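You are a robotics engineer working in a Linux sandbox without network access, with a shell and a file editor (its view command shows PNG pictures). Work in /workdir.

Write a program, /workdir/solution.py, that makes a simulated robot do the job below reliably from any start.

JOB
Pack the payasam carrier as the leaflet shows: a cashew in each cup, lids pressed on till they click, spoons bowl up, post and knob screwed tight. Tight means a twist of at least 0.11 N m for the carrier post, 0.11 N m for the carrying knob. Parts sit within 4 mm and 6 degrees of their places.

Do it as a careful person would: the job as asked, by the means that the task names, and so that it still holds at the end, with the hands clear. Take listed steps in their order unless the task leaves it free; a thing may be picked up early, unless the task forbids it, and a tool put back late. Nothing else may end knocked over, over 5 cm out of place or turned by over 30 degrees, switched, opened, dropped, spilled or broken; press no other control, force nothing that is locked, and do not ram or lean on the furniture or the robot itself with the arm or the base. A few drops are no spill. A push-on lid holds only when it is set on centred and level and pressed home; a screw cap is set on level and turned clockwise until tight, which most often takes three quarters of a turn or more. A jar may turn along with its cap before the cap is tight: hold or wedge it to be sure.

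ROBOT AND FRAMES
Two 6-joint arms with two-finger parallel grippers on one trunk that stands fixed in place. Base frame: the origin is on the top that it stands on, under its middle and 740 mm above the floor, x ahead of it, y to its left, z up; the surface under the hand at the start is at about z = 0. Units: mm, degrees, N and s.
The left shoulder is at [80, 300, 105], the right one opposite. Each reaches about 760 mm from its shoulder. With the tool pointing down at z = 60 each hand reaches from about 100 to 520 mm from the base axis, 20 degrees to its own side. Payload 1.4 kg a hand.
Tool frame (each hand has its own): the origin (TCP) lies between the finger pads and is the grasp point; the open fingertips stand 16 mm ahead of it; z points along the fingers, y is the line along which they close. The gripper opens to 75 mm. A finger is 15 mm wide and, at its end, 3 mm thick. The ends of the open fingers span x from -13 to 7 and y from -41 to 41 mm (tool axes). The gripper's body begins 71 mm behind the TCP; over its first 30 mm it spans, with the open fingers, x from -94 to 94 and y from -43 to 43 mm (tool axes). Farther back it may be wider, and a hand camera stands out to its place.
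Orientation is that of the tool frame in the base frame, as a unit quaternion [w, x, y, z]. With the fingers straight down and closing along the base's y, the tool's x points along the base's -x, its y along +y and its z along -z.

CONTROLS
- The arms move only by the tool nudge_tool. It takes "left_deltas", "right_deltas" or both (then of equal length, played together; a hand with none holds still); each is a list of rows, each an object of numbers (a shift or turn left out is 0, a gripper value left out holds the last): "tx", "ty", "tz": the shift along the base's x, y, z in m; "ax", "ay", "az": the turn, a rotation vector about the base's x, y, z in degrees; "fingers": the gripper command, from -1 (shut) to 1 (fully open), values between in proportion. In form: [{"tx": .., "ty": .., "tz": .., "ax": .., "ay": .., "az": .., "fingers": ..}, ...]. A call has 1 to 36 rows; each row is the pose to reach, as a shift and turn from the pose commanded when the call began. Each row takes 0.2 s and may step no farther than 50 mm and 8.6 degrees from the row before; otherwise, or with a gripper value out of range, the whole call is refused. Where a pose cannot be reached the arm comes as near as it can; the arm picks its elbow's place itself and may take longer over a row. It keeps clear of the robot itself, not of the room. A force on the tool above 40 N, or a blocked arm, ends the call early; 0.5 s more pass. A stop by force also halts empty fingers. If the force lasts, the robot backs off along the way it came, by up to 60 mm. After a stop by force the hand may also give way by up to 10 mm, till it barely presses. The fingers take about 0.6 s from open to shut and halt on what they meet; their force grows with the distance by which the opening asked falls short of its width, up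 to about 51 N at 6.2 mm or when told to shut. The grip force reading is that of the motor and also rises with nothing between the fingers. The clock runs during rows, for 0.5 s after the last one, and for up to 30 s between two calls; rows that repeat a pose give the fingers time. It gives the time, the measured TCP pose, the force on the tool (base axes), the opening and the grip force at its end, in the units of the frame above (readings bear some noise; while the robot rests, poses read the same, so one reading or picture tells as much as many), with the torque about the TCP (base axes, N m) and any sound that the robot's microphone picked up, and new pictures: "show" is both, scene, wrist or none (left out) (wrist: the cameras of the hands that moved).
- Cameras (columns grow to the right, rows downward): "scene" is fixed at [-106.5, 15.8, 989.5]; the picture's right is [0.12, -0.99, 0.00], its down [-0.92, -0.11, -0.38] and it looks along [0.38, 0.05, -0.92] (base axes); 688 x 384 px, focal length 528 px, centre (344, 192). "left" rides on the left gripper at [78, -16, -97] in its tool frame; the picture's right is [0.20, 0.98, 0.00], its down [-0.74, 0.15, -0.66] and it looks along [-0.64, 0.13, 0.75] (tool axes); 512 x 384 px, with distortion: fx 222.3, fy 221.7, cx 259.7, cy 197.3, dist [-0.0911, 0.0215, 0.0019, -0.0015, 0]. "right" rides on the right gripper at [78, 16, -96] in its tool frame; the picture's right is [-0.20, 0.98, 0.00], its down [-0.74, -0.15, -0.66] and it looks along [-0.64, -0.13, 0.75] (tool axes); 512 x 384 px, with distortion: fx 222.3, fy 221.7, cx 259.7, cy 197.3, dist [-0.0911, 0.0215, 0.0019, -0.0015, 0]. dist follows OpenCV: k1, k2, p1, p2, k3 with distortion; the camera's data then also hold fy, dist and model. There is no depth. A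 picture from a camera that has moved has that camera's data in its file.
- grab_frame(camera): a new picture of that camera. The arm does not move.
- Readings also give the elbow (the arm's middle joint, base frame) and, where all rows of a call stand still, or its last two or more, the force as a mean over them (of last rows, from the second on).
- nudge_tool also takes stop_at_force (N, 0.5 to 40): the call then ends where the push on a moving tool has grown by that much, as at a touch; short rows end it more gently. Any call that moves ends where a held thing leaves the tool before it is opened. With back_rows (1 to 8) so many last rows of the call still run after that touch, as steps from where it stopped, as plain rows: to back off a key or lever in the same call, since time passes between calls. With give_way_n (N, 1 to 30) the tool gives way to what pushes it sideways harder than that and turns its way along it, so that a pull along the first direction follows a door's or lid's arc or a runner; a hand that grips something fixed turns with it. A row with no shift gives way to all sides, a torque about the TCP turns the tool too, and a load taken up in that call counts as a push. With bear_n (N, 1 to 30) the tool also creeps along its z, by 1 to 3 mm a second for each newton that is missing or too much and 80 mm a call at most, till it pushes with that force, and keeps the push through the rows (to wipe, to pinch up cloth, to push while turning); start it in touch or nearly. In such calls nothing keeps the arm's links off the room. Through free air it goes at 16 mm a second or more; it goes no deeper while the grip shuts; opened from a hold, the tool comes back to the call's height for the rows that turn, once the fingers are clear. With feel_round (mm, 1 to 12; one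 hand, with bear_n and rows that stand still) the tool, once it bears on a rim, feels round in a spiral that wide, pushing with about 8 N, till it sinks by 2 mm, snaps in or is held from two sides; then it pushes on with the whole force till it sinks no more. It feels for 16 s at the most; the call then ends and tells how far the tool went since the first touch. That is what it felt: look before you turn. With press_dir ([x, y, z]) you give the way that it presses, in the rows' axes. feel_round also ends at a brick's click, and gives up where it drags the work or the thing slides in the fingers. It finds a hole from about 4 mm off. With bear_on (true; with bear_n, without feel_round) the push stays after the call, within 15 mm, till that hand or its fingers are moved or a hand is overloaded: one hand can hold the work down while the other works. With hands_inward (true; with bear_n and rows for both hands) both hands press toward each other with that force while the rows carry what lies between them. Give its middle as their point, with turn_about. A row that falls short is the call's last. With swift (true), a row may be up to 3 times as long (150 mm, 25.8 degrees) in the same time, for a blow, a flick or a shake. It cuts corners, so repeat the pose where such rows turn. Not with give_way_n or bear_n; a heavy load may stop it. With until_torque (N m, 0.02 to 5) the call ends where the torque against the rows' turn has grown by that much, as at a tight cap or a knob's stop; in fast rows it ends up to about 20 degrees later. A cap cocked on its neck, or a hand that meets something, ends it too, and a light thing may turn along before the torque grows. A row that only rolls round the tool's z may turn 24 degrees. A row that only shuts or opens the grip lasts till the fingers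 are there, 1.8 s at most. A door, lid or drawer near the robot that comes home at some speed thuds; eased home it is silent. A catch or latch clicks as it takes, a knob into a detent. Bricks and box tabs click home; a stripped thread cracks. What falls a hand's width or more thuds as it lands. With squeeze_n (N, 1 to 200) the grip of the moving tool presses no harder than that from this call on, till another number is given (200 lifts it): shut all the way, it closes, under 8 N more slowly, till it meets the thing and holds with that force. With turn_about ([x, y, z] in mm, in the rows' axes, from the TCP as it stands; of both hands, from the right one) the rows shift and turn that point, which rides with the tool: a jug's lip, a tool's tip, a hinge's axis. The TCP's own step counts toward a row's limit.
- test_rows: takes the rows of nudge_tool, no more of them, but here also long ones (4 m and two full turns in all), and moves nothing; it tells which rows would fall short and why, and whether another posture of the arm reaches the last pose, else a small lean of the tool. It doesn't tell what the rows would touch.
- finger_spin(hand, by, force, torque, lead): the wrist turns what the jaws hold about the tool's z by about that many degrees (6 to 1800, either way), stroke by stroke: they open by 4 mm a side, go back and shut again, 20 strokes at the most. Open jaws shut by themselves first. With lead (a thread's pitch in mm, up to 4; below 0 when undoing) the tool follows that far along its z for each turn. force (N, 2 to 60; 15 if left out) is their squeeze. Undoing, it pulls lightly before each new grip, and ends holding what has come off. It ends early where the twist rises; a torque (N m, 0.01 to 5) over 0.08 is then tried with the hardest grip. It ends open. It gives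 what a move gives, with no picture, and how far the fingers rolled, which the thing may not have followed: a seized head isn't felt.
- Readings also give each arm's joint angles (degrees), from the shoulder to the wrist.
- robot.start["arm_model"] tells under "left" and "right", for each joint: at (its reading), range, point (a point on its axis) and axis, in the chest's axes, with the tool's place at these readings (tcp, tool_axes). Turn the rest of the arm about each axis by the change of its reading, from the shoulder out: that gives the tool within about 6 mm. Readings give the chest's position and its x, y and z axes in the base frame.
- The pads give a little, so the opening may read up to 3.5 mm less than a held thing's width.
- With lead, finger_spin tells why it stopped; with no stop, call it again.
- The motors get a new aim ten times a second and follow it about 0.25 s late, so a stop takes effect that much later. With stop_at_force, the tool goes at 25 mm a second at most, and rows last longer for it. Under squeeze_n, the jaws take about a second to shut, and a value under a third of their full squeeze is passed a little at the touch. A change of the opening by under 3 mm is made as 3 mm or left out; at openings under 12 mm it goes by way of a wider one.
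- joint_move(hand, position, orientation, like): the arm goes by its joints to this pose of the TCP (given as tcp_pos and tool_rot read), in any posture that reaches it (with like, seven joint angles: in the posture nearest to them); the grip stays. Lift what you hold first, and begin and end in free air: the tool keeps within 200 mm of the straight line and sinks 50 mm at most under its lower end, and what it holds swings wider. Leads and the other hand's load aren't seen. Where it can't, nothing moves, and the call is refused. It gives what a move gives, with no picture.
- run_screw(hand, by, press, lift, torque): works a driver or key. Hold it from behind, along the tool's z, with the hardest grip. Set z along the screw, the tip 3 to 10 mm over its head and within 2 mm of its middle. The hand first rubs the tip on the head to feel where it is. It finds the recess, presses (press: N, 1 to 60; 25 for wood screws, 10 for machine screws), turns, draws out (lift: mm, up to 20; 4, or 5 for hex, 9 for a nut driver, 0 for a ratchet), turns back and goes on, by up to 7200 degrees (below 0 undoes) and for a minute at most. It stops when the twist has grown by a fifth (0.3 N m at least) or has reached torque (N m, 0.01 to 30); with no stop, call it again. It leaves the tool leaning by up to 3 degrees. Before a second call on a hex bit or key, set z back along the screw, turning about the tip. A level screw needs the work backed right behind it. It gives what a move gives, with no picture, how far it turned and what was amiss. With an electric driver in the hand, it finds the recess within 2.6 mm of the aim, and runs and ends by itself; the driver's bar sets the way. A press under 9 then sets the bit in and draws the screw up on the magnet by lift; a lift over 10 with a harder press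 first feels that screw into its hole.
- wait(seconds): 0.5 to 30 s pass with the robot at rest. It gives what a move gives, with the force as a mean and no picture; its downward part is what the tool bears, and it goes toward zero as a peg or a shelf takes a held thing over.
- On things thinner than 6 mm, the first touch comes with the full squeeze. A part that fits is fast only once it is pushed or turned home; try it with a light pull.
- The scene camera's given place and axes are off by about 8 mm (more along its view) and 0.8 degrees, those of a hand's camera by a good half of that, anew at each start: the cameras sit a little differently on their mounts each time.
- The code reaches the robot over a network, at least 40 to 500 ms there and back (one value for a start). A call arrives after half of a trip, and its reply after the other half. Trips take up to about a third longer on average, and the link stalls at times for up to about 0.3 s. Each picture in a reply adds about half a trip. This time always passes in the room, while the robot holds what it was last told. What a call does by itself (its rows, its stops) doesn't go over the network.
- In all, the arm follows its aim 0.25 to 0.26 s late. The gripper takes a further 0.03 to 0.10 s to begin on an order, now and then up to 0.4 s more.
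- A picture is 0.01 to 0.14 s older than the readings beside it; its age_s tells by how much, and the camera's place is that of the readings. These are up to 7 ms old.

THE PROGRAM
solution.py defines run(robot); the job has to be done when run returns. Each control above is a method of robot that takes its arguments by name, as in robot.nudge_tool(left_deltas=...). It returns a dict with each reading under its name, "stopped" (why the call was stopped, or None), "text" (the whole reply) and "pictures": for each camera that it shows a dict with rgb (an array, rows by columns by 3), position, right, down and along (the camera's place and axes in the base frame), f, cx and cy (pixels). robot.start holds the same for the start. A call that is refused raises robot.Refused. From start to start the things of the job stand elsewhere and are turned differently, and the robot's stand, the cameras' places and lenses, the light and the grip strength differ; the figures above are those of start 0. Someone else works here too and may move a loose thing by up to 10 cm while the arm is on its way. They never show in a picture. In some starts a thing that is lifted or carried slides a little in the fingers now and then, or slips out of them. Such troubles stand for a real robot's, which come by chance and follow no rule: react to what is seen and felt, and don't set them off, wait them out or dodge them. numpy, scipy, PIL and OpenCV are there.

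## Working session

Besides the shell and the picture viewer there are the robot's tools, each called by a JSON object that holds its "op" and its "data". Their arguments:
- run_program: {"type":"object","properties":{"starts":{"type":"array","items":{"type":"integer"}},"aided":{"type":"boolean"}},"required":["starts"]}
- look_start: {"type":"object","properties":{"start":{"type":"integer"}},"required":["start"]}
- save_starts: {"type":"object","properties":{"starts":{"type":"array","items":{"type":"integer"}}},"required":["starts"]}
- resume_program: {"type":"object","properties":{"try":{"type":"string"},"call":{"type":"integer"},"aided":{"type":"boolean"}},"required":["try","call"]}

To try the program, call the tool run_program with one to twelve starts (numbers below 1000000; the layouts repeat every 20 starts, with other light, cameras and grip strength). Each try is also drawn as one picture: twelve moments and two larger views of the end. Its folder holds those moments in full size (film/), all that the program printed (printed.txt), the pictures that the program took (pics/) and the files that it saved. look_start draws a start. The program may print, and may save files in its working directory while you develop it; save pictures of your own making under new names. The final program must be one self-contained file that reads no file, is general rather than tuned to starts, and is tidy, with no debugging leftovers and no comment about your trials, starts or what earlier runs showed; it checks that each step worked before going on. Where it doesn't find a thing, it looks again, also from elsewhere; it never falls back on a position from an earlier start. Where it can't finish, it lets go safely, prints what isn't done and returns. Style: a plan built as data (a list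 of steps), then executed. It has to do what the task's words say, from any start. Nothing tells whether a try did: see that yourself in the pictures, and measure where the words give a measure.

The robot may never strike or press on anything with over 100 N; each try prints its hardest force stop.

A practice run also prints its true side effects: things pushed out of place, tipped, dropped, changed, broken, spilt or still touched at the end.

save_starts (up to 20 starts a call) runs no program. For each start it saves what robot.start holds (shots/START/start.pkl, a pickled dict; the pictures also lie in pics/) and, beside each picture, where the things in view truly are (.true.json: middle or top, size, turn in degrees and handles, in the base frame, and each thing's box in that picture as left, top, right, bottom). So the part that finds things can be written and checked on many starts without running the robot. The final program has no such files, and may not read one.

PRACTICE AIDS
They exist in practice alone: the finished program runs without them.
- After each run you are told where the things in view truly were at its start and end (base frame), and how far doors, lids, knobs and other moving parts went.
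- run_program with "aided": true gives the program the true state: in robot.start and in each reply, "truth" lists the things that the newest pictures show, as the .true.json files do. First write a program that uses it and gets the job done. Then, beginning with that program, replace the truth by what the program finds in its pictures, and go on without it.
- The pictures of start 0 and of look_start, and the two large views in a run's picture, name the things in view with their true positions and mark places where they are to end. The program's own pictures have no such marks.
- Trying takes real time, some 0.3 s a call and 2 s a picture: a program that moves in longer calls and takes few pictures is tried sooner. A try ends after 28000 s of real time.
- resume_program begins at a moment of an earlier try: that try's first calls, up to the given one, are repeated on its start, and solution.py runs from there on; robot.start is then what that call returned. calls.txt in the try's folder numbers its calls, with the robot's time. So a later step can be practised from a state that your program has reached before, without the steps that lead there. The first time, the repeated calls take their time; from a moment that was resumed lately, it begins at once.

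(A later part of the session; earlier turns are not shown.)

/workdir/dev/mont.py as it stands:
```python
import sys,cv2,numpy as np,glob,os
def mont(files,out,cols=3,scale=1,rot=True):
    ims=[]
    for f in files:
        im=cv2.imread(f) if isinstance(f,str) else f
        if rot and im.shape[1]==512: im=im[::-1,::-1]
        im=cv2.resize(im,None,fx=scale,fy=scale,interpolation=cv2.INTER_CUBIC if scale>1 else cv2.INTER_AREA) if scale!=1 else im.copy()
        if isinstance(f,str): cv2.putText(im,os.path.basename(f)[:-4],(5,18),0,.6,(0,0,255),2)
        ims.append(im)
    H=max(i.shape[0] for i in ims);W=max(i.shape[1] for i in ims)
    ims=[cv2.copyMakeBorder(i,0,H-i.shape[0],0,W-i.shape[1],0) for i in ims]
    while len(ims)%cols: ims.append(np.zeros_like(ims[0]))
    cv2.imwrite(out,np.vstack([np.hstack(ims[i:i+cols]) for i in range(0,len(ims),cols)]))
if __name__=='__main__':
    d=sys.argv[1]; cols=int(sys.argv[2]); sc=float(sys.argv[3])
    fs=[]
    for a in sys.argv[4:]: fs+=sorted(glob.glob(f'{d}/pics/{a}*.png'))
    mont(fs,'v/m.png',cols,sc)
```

{"op": "run_program", "data": {"starts": [119,101,102,104,105,107], "aided": false}}

```text
start 119: the program ran to its end; ended at 1649 s after 948 calls; force stops 0; side effects: none; picture: runs/049_start119/film.png
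truly, at the start (base frame, mm): carrier base middle [315.0, -80.0, 22.0], turned -90.0 degrees; fried cashew middle [247.0, 275.0, 9.0], turned 90.0 degrees; payasam spoon middle [414.0, -240.0, 56.0], turned -90.0 degrees; payasam cup middle [300.0, 183.0, 32.0], turned -163.0 degrees; fried cashew middle [432.0, 125.0, 9.0], turned -28.0 degrees; payasam spoon middle [414.0, -290.0, 56.0], turned -90.0 degrees; payasam cup middle [375.0, 90.0, 32.0], turned 90.0 degrees; fried cashew middle [326.0, 287.0, 9.0], turned -109.0 degrees; payasam spoon middle [414.0, -340.0, 56.0], turned -90.0 degrees; payasam cup middle [405.0, 200.0, 32.0], turned 59.0 degrees; fried cashew middle [270.0, 241.0, 9.0], turned 179.0 degrees; payasam spoon middle [414.0, -390.0, 56.0], turned -90.0 degrees; keeper plate middle [265.0, -433.0, 10.0], turned 90.0 degrees; thick washer middle [190.0, -307.0, 4.0], turned 95.0 degrees; cup lid middle [253.0, -245.0, 10.0], turned 90.0 degrees; cup lid middle [253.0, -330.0, 10.0], turned 90.0 degrees
truly, at the end (base frame, mm): carrier base middle [315.0, -80.0, 22.0], turned -90.0 degrees; payasam cup middle [354.0, -40.0, 35.0], turned 142.0 degrees; payasam spoon middle [414.0, -240.0, 56.0], turned -90.0 degrees; payasam cup middle [273.0, -120.0, 35.0], turned 148.0 degrees; payasam spoon middle [414.0, -290.0, 56.0], turned -90.0 degrees; payasam cup middle [354.0, -120.0, 35.0], turned 60.0 degrees; payasam spoon middle [414.0, -340.0, 56.0], turned -90.0 degrees; payasam cup middle [274.0, -40.0, 35.0], turned 19.0 degrees; payasam spoon middle [414.0, -390.0, 56.0], turned -90.0 degrees; keeper plate middle [314.0, -80.0, 74.0], turned 160.0 degrees; thick washer middle [194.0, -308.0, 4.0], turned 97.0 degrees; cup lid middle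 [274.0, -40.0, 60.0], turned 89.0 degrees; cup lid middle [354.0, -40.0, 60.0], turned 140.0 degrees; cup lid middle [273.0, -120.0, 60.0], turned 92.0 degrees; cup lid middle [354.0, -120.0, 60.0], turned 107.0 degrees; carrying knob middle [358.0, -457.0, 25.0], turned 90.0 degrees
washer on the post: something is under the right hand's fingers
washer on the post: the right arm was stopped: stopped in row 2 (right hand): the held thing left the tool; the commanded pose is now the measured one
washer on the post: no arm can bring a washer there
washer on the post: no arm can bring a washer there
washer on the post: no arm can bring a washer there
washer on the post: no arm can bring a washer there
washer on the post: no arm can bring a washer there
washer on the post: no arm can bring a washer there
washer on the post: no arm can bring a washer there
washer on the post: no arm can bring a washer there
washer on the post: no arm can bring a washer there
washer on the post: no arm can bring a washer there
washer on the post: no arm can bring a washer there
washer on the post: no arm can bring a washer there
washer on the post: no arm can bring a washer there
washer on the post: no arm can bring a washer there
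Not done: washer on the post; knob screwed on the post; spoon in tube 1; spoon in tube 2; spoon in tube 3; spoon in tube 4

start 101: the program ran to its end; ended at 1894 s after 1098 calls; force stops 0; side effects: none; picture: runs/049_start101/film.png
truly, at the start (base frame, mm): carrier base middle [315.0, -27.0, 22.0], turned -93.0 degrees; payasam cup middle [265.0, 140.0, 32.0], turned 90.0 degrees; payasam spoon middle [414.0, -190.0, 56.0], turned -90.0 degrees; payasam cup middle [322.0, 252.0, 32.0], turned 160.0 degrees; payasam spoon middle [414.0, -240.0, 56.0], turned -90.0 degrees; payasam cup middle [375.0, 140.0, 32.0], turned 90.0 degrees; fried cashew middle [363.0, 347.0, 9.0], turned 63.0 degrees; payasam spoon middle [414.0, -290.0, 56.0], turned -90.0 degrees; payasam cup middle [419.0, 249.0, 32.0], turned 117.0 degrees; payasam spoon middle [414.0, -340.0, 56.0], turned -90.0 degrees; keeper plate middle [265.0, -383.0, 10.0], turned 90.0 degrees; thick washer middle [373.0, -344.0, 8.0], turned -177.0 degrees; cup lid middle [253.0, -195.0, 10.0], turned 90.0 degrees; cup lid middle [253.0, -280.0, 10.0], turned 90.0 degrees; cup lid middle [331.0, -204.0, 10.0], turned -93.0 degrees; cup lid middle [337.0, -280.0, 10.0], turned 90.0 degrees
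truly, at the end (base frame, mm): carrier base middle [315.0, -28.0, 22.0], turned -93.0 degrees; payasam cup middle [356.0, 10.0, 35.0], turned 77.0 degrees; payasam spoon middle [239.0, -24.0, 59.0], turned -96.0 degrees; payasam spoon middle [314.0, -106.0, 59.0], turned -93.0 degrees; payasam cup middle [277.0, 15.0, 35.0], turned 68.0 degrees; payasam spoon middle [395.0, -31.0, 59.0], turned -92.0 degrees; payasam cup middle [273.0, -65.0, 35.0], turned 42.0 degrees; payasam spoon middle [322.0, 50.0, 59.0], turned -92.0 degrees; keeper plate middle [315.0, -28.0, 74.0], turned 151.0 degrees; thick washer middle [316.0, -27.0, 84.0], turned -126.0 degrees; cup lid middle [353.0, -68.0, 60.0], turned 59.0 degrees; cup lid middle [356.0, 10.0, 60.0], turned 127.0 degrees; cup lid middle [277.0, 15.0, 60.0], turned -85.0 degrees; cup lid middle [273.0, -65.0, 60.0], turned 140.0 degrees; carrying knob middle [315.0, -28.0, 108.0], turned 138.0 degrees; teal tray middle [325.0, -295.0, 20.0], turned -90.0 degrees
The carrier is packed.

start 102: the program ran to its end; ended at 1862 s after 1157 calls; force stops 0; side effects: none; picture: runs/049_start102/film.png
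truly, at the start (base frame, mm): carrier base middle [334.0, 74.0, 22.0], turned -175.0 degrees; payasam cup middle [233.0, 242.0, 32.0], turned 11.0 degrees; payasam spoon middle [408.0, -93.0, 56.0], turned -90.0 degrees; payasam cup middle [269.0, 353.0, 32.0], turned -98.0 degrees; fried cashew middle [350.0, 425.0, 9.0], turned 102.0 degrees; payasam spoon middle [408.0, -143.0, 56.0], turned -90.0 degrees; payasam cup middle [392.0, 252.0, 32.0], turned 66.0 degrees; fried cashew middle [316.0, 292.0, 9.0], turned -118.0 degrees; payasam spoon middle [409.0, -193.0, 56.0], turned -90.0 degrees; payasam cup middle [375.0, 330.0, 32.0], turned 90.0 degrees; fried cashew middle [424.0, 392.0, 9.0], turned -53.0 degrees; payasam spoon middle [409.0, -243.0, 56.0], turned -90.0 degrees; keeper plate middle [260.0, -287.0, 10.0], turned 90.0 degrees; thick washer middle [368.0, -256.0, 8.0], turned 154.0 degrees; cup lid middle [248.0, -184.0, 10.0], turned 90.0 degrees; cup lid middle [331.0, -99.0, 10.0], turned 90.0 degrees
truly, at the end (base frame, mm): carrier base middle [334.0, 74.0, 22.0], turned -175.0 degrees; payasam cup middle [297.0, 29.0, 35.0], turned -65.0 degrees; payasam spoon middle [313.0, -40.0, 2.0], turned 99.0 degrees; payasam cup middle [372.0, 118.0, 35.0], turned -113.0 degrees; payasam spoon middle [260.0, 67.0, 59.0], turned -89.0 degrees; payasam cup middle [291.0, 111.0, 35.0], turned 30.0 degrees; payasam spoon middle [331.0, 152.0, 59.0], turned -85.0 degrees; payasam spoon middle [415.0, 80.0, 59.0], turned -86.0 degrees; keeper plate middle [334.0, 74.0, 74.0], turned 145.0 degrees; thick washer middle [334.0, 74.0, 84.0], turned -140.0 degrees; cup lid middle [372.0, 118.0, 60.0], turned 104.0 degrees; cup lid middle [297.0,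 29.0, 60.0], turned 115.0 degrees; cup lid middle [291.0, 111.0, 60.0], turned 105.0 degrees; cup lid middle [378.0, 37.0, 60.0], turned 124.0 degrees; carrier post middle [334.0, 74.0, 53.0], turned 146.0 degrees; carrying knob middle [334.0, 74.0, 108.0], turned 131.0 degrees
The carrier is packed.

start 104: the program ran to its end; ended at 1979 s after 1344 calls; force stops 0; side effects: none; picture: runs/049_start104/film.png
truly, at the start (base frame, mm): carrier base middle [315.0, 20.0, 22.0], turned -90.0 degrees; fried cashew middle [238.0, 385.0, 9.0], turned 87.0 degrees; payasam spoon middle [414.0, -140.0, 56.0], turned -91.0 degrees; payasam cup middle [252.0, 289.0, 32.0], turned 87.0 degrees; fried cashew middle [310.0, 340.0, 9.0], turned -37.0 degrees; payasam spoon middle [412.0, -190.0, 56.0], turned -91.0 degrees; payasam cup middle [367.0, 179.0, 32.0], turned -140.0 degrees; fried cashew middle [327.0, 404.0, 9.0], turned -138.0 degrees; payasam spoon middle [411.0, -240.0, 56.0], turned -91.0 degrees; payasam cup middle [384.0, 323.0, 32.0], turned -12.0 degrees; fried cashew middle [382.0, 403.0, 9.0], turned 103.0 degrees; payasam spoon middle [410.0, -290.0, 56.0], turned -91.0 degrees; keeper plate middle [260.0, -330.0, 10.0], turned 89.0 degrees; thick washer middle [346.0, -297.0, 8.0], turned 89.0 degrees; cup lid middle [253.0, -142.0, 10.0], turned 89.0 degrees; cup lid middle [251.0, -227.0, 10.0], turned 89.0 degrees
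truly, at the end (base frame, mm): carrier base middle [315.0, 20.0, 22.0], turned -90.0 degrees; payasam spoon middle [240.0, 20.0, 59.0], turned -88.0 degrees; payasam cup middle [275.0, -19.0, 35.0], turned -3.0 degrees; payasam spoon middle [317.0, -58.0, 59.0], turned -92.0 degrees; payasam cup middle [354.0, 61.0, 35.0], turned -130.0 degrees; payasam spoon middle [317.0, 98.0, 59.0], turned -90.0 degrees; payasam cup middle [274.0, 61.0, 35.0], turned -62.0 degrees; payasam spoon middle [397.0, 20.0, 59.0], turned -89.0 degrees; keeper plate middle [315.0, 20.0, 74.0], turned 144.0 degrees; thick washer middle [315.0, 21.0, 84.0], turned 149.0 degrees; cup lid middle [354.0, -20.0, 60.0], turned 89.0 degrees; cup lid middle [354.0, 61.0, 60.0], turned 119.0 degrees; cup lid middle [275.0, -19.0, 60.0], turned 93.0 degrees; cup lid middle [274.0, 61.0, 60.0], turned 119.0 degrees; carrying knob middle [315.0, 20.0, 108.0], turned 127.0 degrees; teal tray middle [312.0, 291.0, 6.0], turned -93.0 degrees
lid pressed on cup 4: the lid has shifted in the fingers
spoon in tube 1: the spoon does not sit right
spoon in tube 2: the spoon does not sit right
spoon in tube 2: the spoon does not sit right
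The carrier is packed.

start 105: the program ran to its end; ended at 1890 s after 1196 calls; force stops 0; side effects: none; picture: runs/049_start105/film.png
truly, at the start (base frame, mm): carrier base middle [315.0, 120.0, 22.0], turned -90.0 degrees; payasam cup middle [247.0, 289.0, 32.0], turned 83.0 degrees; payasam spoon middle [414.0, -40.0, 56.0], turned -90.0 degrees; fried cashew middle [407.0, 472.0, 9.0], turned 20.0 degrees; payasam spoon middle [414.0, -90.0, 56.0], turned -90.0 degrees; payasam cup middle [362.0, 292.0, 32.0], turned 65.0 degrees; fried cashew middle [206.0, 353.0, 9.0], turned 21.0 degrees; payasam spoon middle [414.0, -140.0, 56.0], turned -90.0 degrees; payasam cup middle [324.0, 394.0, 32.0], turned 112.0 degrees; fried cashew middle [396.0, 368.0, 9.0], turned 86.0 degrees; payasam spoon middle [414.0, -190.0, 56.0], turned -90.0 degrees; keeper plate middle [265.0, -233.0, 10.0], turned 90.0 degrees; thick washer middle [350.0, -198.0, 8.0], turned 90.0 degrees; cup lid middle [241.0, -33.0, 10.0], turned 124.0 degrees; cup lid middle [238.0, -131.0, 10.0], turned -61.0 degrees; cup lid middle [337.0, -45.0, 10.0], turned 90.0 degrees
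truly, at the end (base frame, mm): carrier base middle [315.0, 120.0, 22.0], turned -90.0 degrees; payasam cup middle [273.0, 80.0, 35.0], turned 13.0 degrees; payasam spoon middle [395.0, 120.0, 59.0], turned -92.0 degrees; payasam cup middle [355.0, 79.0, 35.0], turned -58.0 degrees; payasam spoon middle [318.0, 42.0, 59.0], turned -89.0 degrees; payasam cup middle [275.0, 162.0, 35.0], turned 35.0 degrees; payasam spoon middle [240.0, 120.0, 59.0], turned -90.0 degrees; payasam spoon middle [317.0, 198.0, 59.0], turned -89.0 degrees; keeper plate middle [315.0, 120.0, 74.0], turned 132.0 degrees; thick washer middle [315.0, 120.0, 84.0], turned 138.0 degrees; cup lid middle [273.0, 80.0, 60.0], turned 133.0 degrees; cup lid middle [355.0, 79.0, 60.0], turned -20.0 degrees; cup lid middle [275.0, 162.0, 60.0], turned 101.0 degrees; cup lid middle [355.0, 160.0, 60.0], turned 169.0 degrees; carrying knob middle [315.0, 120.0, 108.0], turned 129.0 degrees; teal tray middle [309.0, 395.0, 6.0], turned -96.0 degrees
lid pressed on cup 4: the lid is not where it was
spoon in tube 4: the spoon does not sit right
The carrier is packed.

start 107: the program ran to its end; ended at 1669 s after 1155 calls; force stops 0; side effects: none; picture: runs/049_start107/film.png
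truly, at the start (base frame, mm): carrier base middle [325.0, 18.0, 22.0], turned -92.0 degrees; payasam cup middle [242.0, 172.0, 32.0], turned -24.0 degrees; fried cashew middle [247.0, 375.0, 9.0], turned 90.0 degrees; payasam spoon middle [414.0, -140.0, 56.0], turned -90.0 degrees; payasam cup middle [298.0, 287.0, 32.0], turned 69.0 degrees; fried cashew middle [312.0, 377.0, 9.0], turned -72.0 degrees; payasam spoon middle [414.0, -190.0, 56.0], turned -90.0 degrees; payasam cup middle [349.0, 173.0, 32.0], turned 116.0 degrees; fried cashew middle [349.0, 348.0, 9.0], turned 114.0 degrees; payasam spoon middle [414.0, -240.0, 56.0], turned -90.0 degrees; payasam cup middle [375.0, 280.0, 32.0], turned 90.0 degrees; fried cashew middle [395.0, 340.0, 9.0], turned 158.0 degrees; payasam spoon middle [414.0, -290.0, 56.0], turned -90.0 degrees; keeper plate middle [265.0, -333.0, 10.0], turned 90.0 degrees; thick washer middle [350.0, -298.0, 8.0], turned 90.0 degrees; cup lid middle [253.0, -145.0, 10.0], turned 90.0 degrees
truly, at the end (base frame, mm): carrier base middle [325.0, 19.0, 22.0], turned -92.0 degrees; payasam cup middle [367.0, 56.0, 35.0], turned -46.0 degrees; payasam spoon middle [324.0, -59.0, 59.0], turned -87.0 degrees; payasam cup middle [365.0, -24.0, 35.0], turned 27.0 degrees; payasam spoon middle [249.0, 21.0, 59.0], turned -92.0 degrees; payasam cup middle [282.0, -19.0, 35.0], turned 55.0 degrees; payasam spoon middle [331.0, 96.0, 59.0], turned -90.0 degrees; payasam cup middle [287.0, 60.0, 35.0], turned 49.0 degrees; payasam spoon middle [406.0, 16.0, 59.0], turned -93.0 degrees; keeper plate middle [325.0, 19.0, 74.0], turned 155.0 degrees; thick washer middle [325.0, 19.0, 84.0], turned 139.0 degrees; cup lid middle [365.0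, -24.0, 60.0], turned 88.0 degrees; cup lid middle [367.0, 56.0, 60.0], turned 118.0 degrees; cup lid middle [282.0, -19.0, 60.0], turned 99.0 degrees; cup lid middle [287.0, 60.0, 60.0], turned 160.0 degrees; carrying knob middle [325.0, 19.0, 108.0], turned 118.0 degrees
The carrier is packed.
```

```bash
cd /workdir; L=$(ls runs/049_start102/pics | grep png | sed 's/.png//' | sort -n | tail -20); echo $L; tail -45 runs/049_start102/calls.txt | awk '{printf "%s %s %.1f;",$1,substr($4,1,5),$2-p; p=$2}'; python3 dev/mont.py runs/049_start102 4 1.0 $L 2>&1 | tail -2
```

```text
1149_left 1151_right 1152_left 1165_right 1166_left 1169_right 1172_right 1175_right 1179_right 1181_right 1183_right 1184_left 1187_right 1188_left 1195_right 1196_left 1210_right 1211_left 1214_right 1216_right
1113 nudge 1803.4;1114 nudge 0.9;1115 nudge 2.1;1116 grab_ 0.2;1117 nudge 2.4;1118 grab_ 0.2;1119 nudge 5.9;1120 grab_ 0.2;1121 grab_ 0.5;1122 nudge 1.6;1123 nudge 1.0;1124 grab_ 0.3;1125 grab_ 0.4;1126 nudge 1.2;1127 nudge 1.0;1128 nudge 0.9;1129 nudge 0.9;1130 nudge 0.9;1131 nudge 1.6;1132 grab_ 0.2;1133 grab_ 0.5;1134 nudge 1.5;1135 nudge 1.8;1136 nudge 0.9;1137 nudge 0.9;1138 nudge 1.0;1139 nudge 1.1;1140 nudge 0.9;1141 nudge 1.0;1142 nudge 0.9;1143 nudge 0.9;1144 nudge 1.1;1145 nudge 2.4;1146 grab_ 0.2;1147 grab_ 0.4;1148 nudge 6.0;1149 nudge 3.0;1150 grab_ 0.2;1151 nudge 2.5;1152 grab_ 0.2;1153 nudge 1.1;1154 nudge 0.9;1155 nudge 1.0;1156 nudge 0.9;1157 nudge 5.0;
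```

View /workdir/v/m.png

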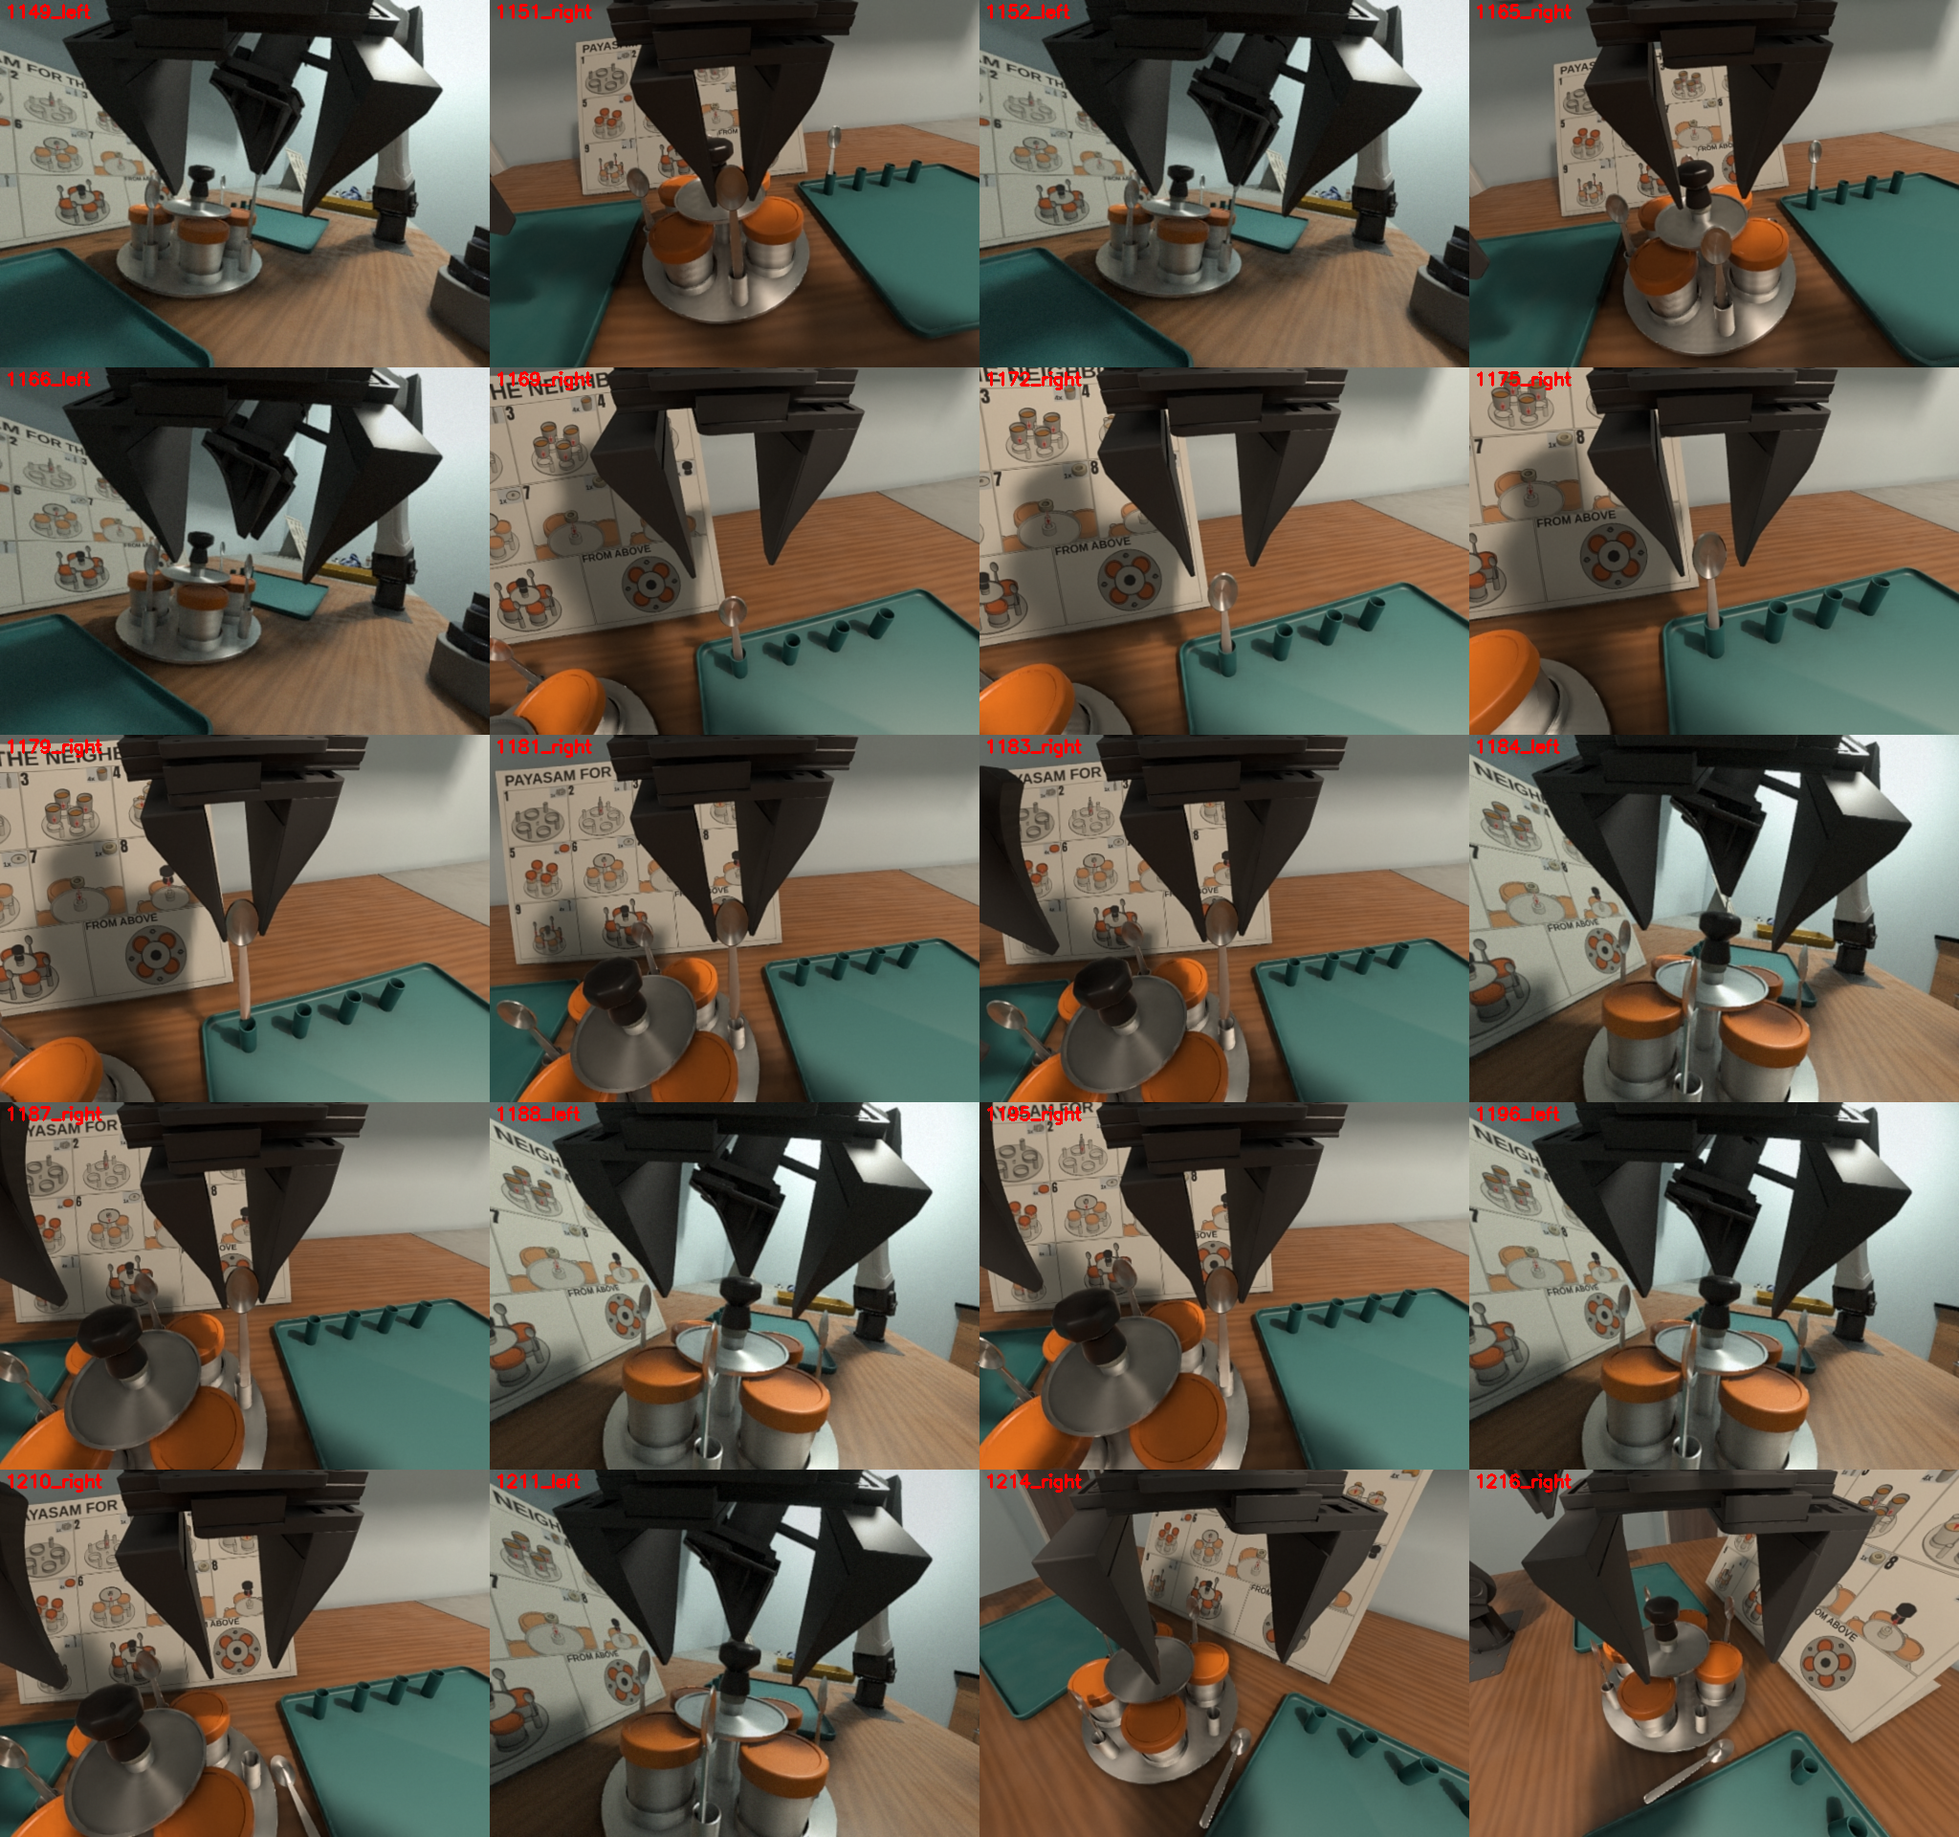

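```bash
cd /workdir; cat > /tmp/z.py <<'E'
import cv2, numpy as np, sys
run='runs/049_start102/pics/'
T=[]
for n,x,y in [('1151_right',252,250),('1175_right',252,250),('1179_right',252,250),('1181_right',252,250),('1183_right',252,250),('1187_right',252,250),('1195_right',252,250),('1210_right',262,250)]:
    im=cv2.imread(run+n+'.png')[::-1,::-1]
    c=cv2.resize(im[y-90:y+90,x-24:x+24],None,fx=5,fy=5,interpolation=cv2.INTER_CUBIC).copy()
    c=np.clip((c/255.)**0.7*255,0,255).astype(np.uint8)
    cv2.putText(c,n,(5,20),0,.7,(0,0,255),2);T.append(c)
U=[]
for n,x,y in [('1184_left',265,195),('1188_left',262,205),('1196_left',262,210),('1216_right',262,230)]:
    im=cv2.imread(run+n+'.png')[::-1,::-1]
    c=cv2.resize(im[y-60:y+60,x-60:x+60],None,fx=4,fy=4,interpolation=cv2.INTER_CUBIC).copy()
    c=np.clip((c/255.)**0.7*255,0,255).astype(np.uint8)
    cv2.putText(c,n,(5,20),0,.7,(0,0,255),2);U.append(c)
cv2.imwrite('v/m.png',np.vstack([np.hstack(T),np.hstack(U)]))
E
python3 /tmp/z.py; sed -n 84,233p src/b_see.py; sed -n 283,293p src/a_geo.py
```

```text
        c, s = (v[:, None, None].astype(np.float32) for v in arc(0, 157.5, 8))
        slope = np.sqrt(np.maximum(xx * c * c + 2 * xy * c * s + yy * s * s, 0))
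        slope = np.minimum(slope / 18, 1)
        self.ridges = {0: np.float16(slope[:4] - slope[4:])}
        red, green, blue = np.log(cv2.GaussianBlur(rgb, (0, 0), 0.8)).transpose(2, 0, 1)
        bright = np.maximum(red, green)
        self.tint = np.float16(np.dstack([red - green, green - blue, bright - np.median(bright[:280])]))
        self.arm, self.fits, self.unexplained = None, {}, None
        self.free = np.pad(np.ones(np.subtract(red.shape, 8), np.uint8), 4)

    def shows(self, body):
        fit = self.fits.get(body)
        return bool(fit and fit.support > body.kind.clear and fit.share > 0.2)

    def ridge(self, blur, bins, spots):
        """How much more clearly an edge runs through these pixels in their direction bins than square to those."""
        if blur not in self.ridges:
            self.ridges[blur] = np.float16([cv2.GaussianBlur(m, (0, 0), blur) for m in np.float32(self.ridges[0])])
        return self.ridges[blur][(bins % 4, *spots)] * np.float32(np.where(bins < 4, 1, -1))

    def project(self, points):
        fx, fy, cx, cy, (k1, k2, p1, p2, _) = self.lens
        local = (points - self.camera[:3, 3]) @ self.camera[:3, :3]
        x, y = (local[..., i] / np.maximum(local[..., 2], 1) for i in (0, 1))
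        r2 = np.minimum(x * x + y * y, 4)
        scale = 1 + k1 * r2 + k2 * r2 * r2
        return np.stack([fx * (x * scale + 2 * p1 * x * y + p2 * (r2 + 2 * x * x)) + cx,
                         fy * (y * scale + 2 * p2 * x * y + p1 * (r2 + 2 * y * y)) + cy], -1)

    def index(self, pixels):
        rows, columns = self.free.shape
        return (np.clip(pixels[..., 1] + 0.5, 0, rows - 1).astype(int),
                np.clip(pixels[..., 0] + 0.5, 0, columns - 1).astype(int))

    def blot(self, mask, points, margin):
        """Clears the mask where the convex hull of these points shows."""
        hull = cv2.convexHull(np.clip(self.project(points), -2000, 2000).astype(np.int32))
        cv2.fillPoly(mask, [hull], 0)
        cv2.polylines(mask, [hull], True, 0, 2 * margin + 1)

    def across(self, points, tangents):
        """The pixels of outline points, the picture's normals there, and their direction bins."""
        pixels = self.project(points)
        normals = unit(self.project(points + 0.1 * tangents) - pixels)[:, ::-1] * [-1, 1]
        return pixels, normals, np.round(bearing(normals) / 22.5).astype(int) % 8

    def flow(self, points, about):
        """How the points' pixels move under a twist."""
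        moves = np.concatenate([np.tile(np.eye(3), (len(points), 1, 1)),
                                np.cross(np.eye(3), (points - about)[:, None]) * RAD], 1)
        pixels = self.project(points)[:, None]
        return (self.project(points[:, None] + 0.05 * moves) - pixels).transpose(0, 2, 1) / 0.05

    def edges(self, pixels, normals, reach=5):
        """Offsets along the normals, and the strength of the edge that peaks at each."""
        offsets = np.arange(-reach - 1, reach + 1.1, 0.5)
        line = pixels[:, None] + offsets[:, None] * normals[:, None]
        beside = normals[:, None, ::-1] * [-1, 1]
        strip = sum(cv2.remap(self.image, (line + k * beside).astype(np.float32), None, cv2.INTER_CUBIC,
                              borderMode=cv2.BORDER_REPLICATE) for k in (-1, 0, 1)) / 3
        slope = norm(strip[:, 2:] - strip[:, :-2], axis=2)
        a, b, c = slope[:, :-2], slope[:, 1:-1], slope[:, 2:]
        shift = np.clip(0.25 * (a - c) / np.minimum(a - 2 * b + c, -1e-6), -0.5, 0.5)
        return offsets[2:-2] + shift, np.where((b > a) & (b >= c) & (b > 4), b, 0)

    def align(self, pixels, bins, flow, cov, seed):
        """The twist within this covariance that lays an outline best on the picture's edges."""
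        values, vectors = np.linalg.eigh(cov)
        root = vectors * np.sqrt(np.maximum(values, 1e-9))
        pick = slice(None, None, len(pixels) // 150 + 1)
        pixels, bins, flow = pixels[pick], bins[pick], flow[pick] @ root
        doubt = np.sqrt(np.square(flow).sum((1, 2)).mean())
        if doubt < 0.8:
            return np.zeros(6)
        random = np.random.default_rng(seed)
        tries = random.normal(size=(int(np.clip(500 * doubt, 600, 5000)), 6)) * 1.4
        for blur in (3, 2, 2, 2, 1, 1, 1) if doubt > 6 else (2, 1, 1, 1) if doubt > 3 else (1, 1):
            moved = pixels + (tries @ flow.reshape(-1, 6).T).reshape(len(tries), -1, 2)
            score = self.ridge(blur, bins, self.index(moved)).mean(1) - 0.002 * np.square(tries).sum(1)
            best = tries[np.argsort(-score)[:20]]
            scatter = random.normal(size=(400, 20)) @ (best - best.mean(0)) / 4.5
            tries = np.vstack([best, best[random.integers(10, size=400)] + 0.7 * scatter])
        return root @ best[0]


@dataclass
class Match:
    """An outline fitted to a picture: the twist found, what it tells, and how well it fits."""
    twist: np.ndarray
    weight: np.ndarray
    pull: np.ndarray
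    support: float
    share: float
    length: int

    def soften(self, cov):
        """Allows for an error of the model, which no number of edge points averages out."""
        gain = inv(np.eye(6) + self.weight @ cov)
        self.weight, self.pull = gain @ self.weight, gain @ self.pull
        return self


def guesses(doubt):
    """Twists to start a search from, several if a thing may have turned far, and the doubt round each."""
    axis = 3 + doubt.diagonal()[3:].argmax()
    sigma = np.sqrt(doubt[axis, axis])
    if sigma < 20:
        return np.zeros((1, 6)), doubt
    way, count = doubt[axis] / sigma, int(sigma / 8)
    return np.outer(np.arange(-count, count + 1) * 20 / sigma, way), doubt - np.outer(way, way) * (1 - 64 / sigma ** 2)


def outline(shot, shape, pose, screens=(), pitch=2.5):
    """The outline of a shape that a shot can show, and what share of the whole that is."""
    eye = shot.camera[:3, 3]
    near = apply(inv(pose), eye)
    points, tangents, normals = shape.outline(near, pitch * norm(near - shape.middle) / shot.lens[0])
    keep = ~shape.hides(points + 0.3 * normals, near)
    whole = keep.sum()
    points, tangents, normals = apply(pose, points), tangents @ pose[:3, :3].T, normals @ pose[:3, :3].T
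    keep &= shot.free[shot.index(shot.project(points))] > 0
    for screen, where in screens:
        into = inv(where)
        keep[keep] = ~screen.hides(apply(into, points[keep] + 0.4 * normals[keep]), apply(into, eye))
    return points[keep], tangents[keep], keep.sum() / max(whole, 1)


def match(shot, shape, pose, cov, screens=(), seed=0):
    """Fits a shape, whose twist about its middle has this covariance; None if it is out of sight."""
    about, twist = apply(pose, shape.middle), np.zeros(6)
    for coarse in (True, False):
        points, tangents, share = outline(shot, shape, twisted(pose, twist, about), screens)
        if len(points) < 12:
            return None
        pixels, normals, bins = shot.across(points, tangents)
        flow = shot.flow(points, about + twist[:3])
        if coarse:
            twist = shot.align(pixels, bins, flow, cov, seed)
    start, rows, each = twist, np.einsum('ki,kij->kj', normals, flow), np.arange(len(points))
    offsets, strength = shot.edges(pixels, normals)
    for scale in (1.5, 1.2, 1.0, 0.9, 0.9):
        gaps = offsets - (rows @ (twist - start))[:, None]
        best = (np.sqrt(strength) * np.exp(-0.5 * (gaps / scale) ** 2)).argmax(1)
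        gap, clear = gaps[each, best], np.minimum(strength[each, best] / 15, 1)
        trust = clear / (1 + (gap / (0.55 * scale)) ** 2) ** 1.5 / 0.5 ** 2
        weight, pull = rows.T @ (rows * trust[:, None]), rows.T @ (trust * (gap + rows @ twist))
        twist = cov @ solve(np.eye(6) + weight @ cov, pull)
    found = shot.index(pixels + flow @ (twist - start))
    support = np.mean(np.maximum(shot.ridge(0, bins, found), 0) * (abs(gap) < 1))
    return Match(twist, weight, pull, support, share, len(points)).soften(spread(0.15, 0.15, 0.25, 0.2, 0.2, 0.2))
    'knob', Shape(Lathe([(12.3, 0), (9.7, 18.9), (16.4, 25.7), (16.4, 36.8), (0, 40)], smooth=[1])),
    patch=patch(9, 15, 36), tint=BLACK, clear=0.24, tips=22, width=35, squeeze=30)
SPOON = Kind(
    'spoon',
    Shape(Wire([(-1.5, 9 * c, BOWL + 15.4 * s, 1) for c, s in zip(*arc(-74, 254, 28))], (-1.5, 0, BOWL)),
          *(Wire([(0, s * y, z, 1) for y, z in ((1.4, 71), (2.4, 45), (2.9, 25), (2.9, 8), (2.6, 1))], (0, 0, 25))
            for s in (-1, 1)),
          *(Wire([(0, -y, 1, 1), (0, y, 1, 1)], (0, 0, 25)) for y in (2, 2.5, 3))),
    count=4, patch=patch(2, 78, 96), tint=MIRROR, clear=0.22, tips=77, width=20, squeeze=20, sides=(0,))
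STAND = Kind('stand', Shape(Lathe([(7.1, 0), (7.1, 35), (6, 35), (6, 0)], smooth=[2, 3])))
```

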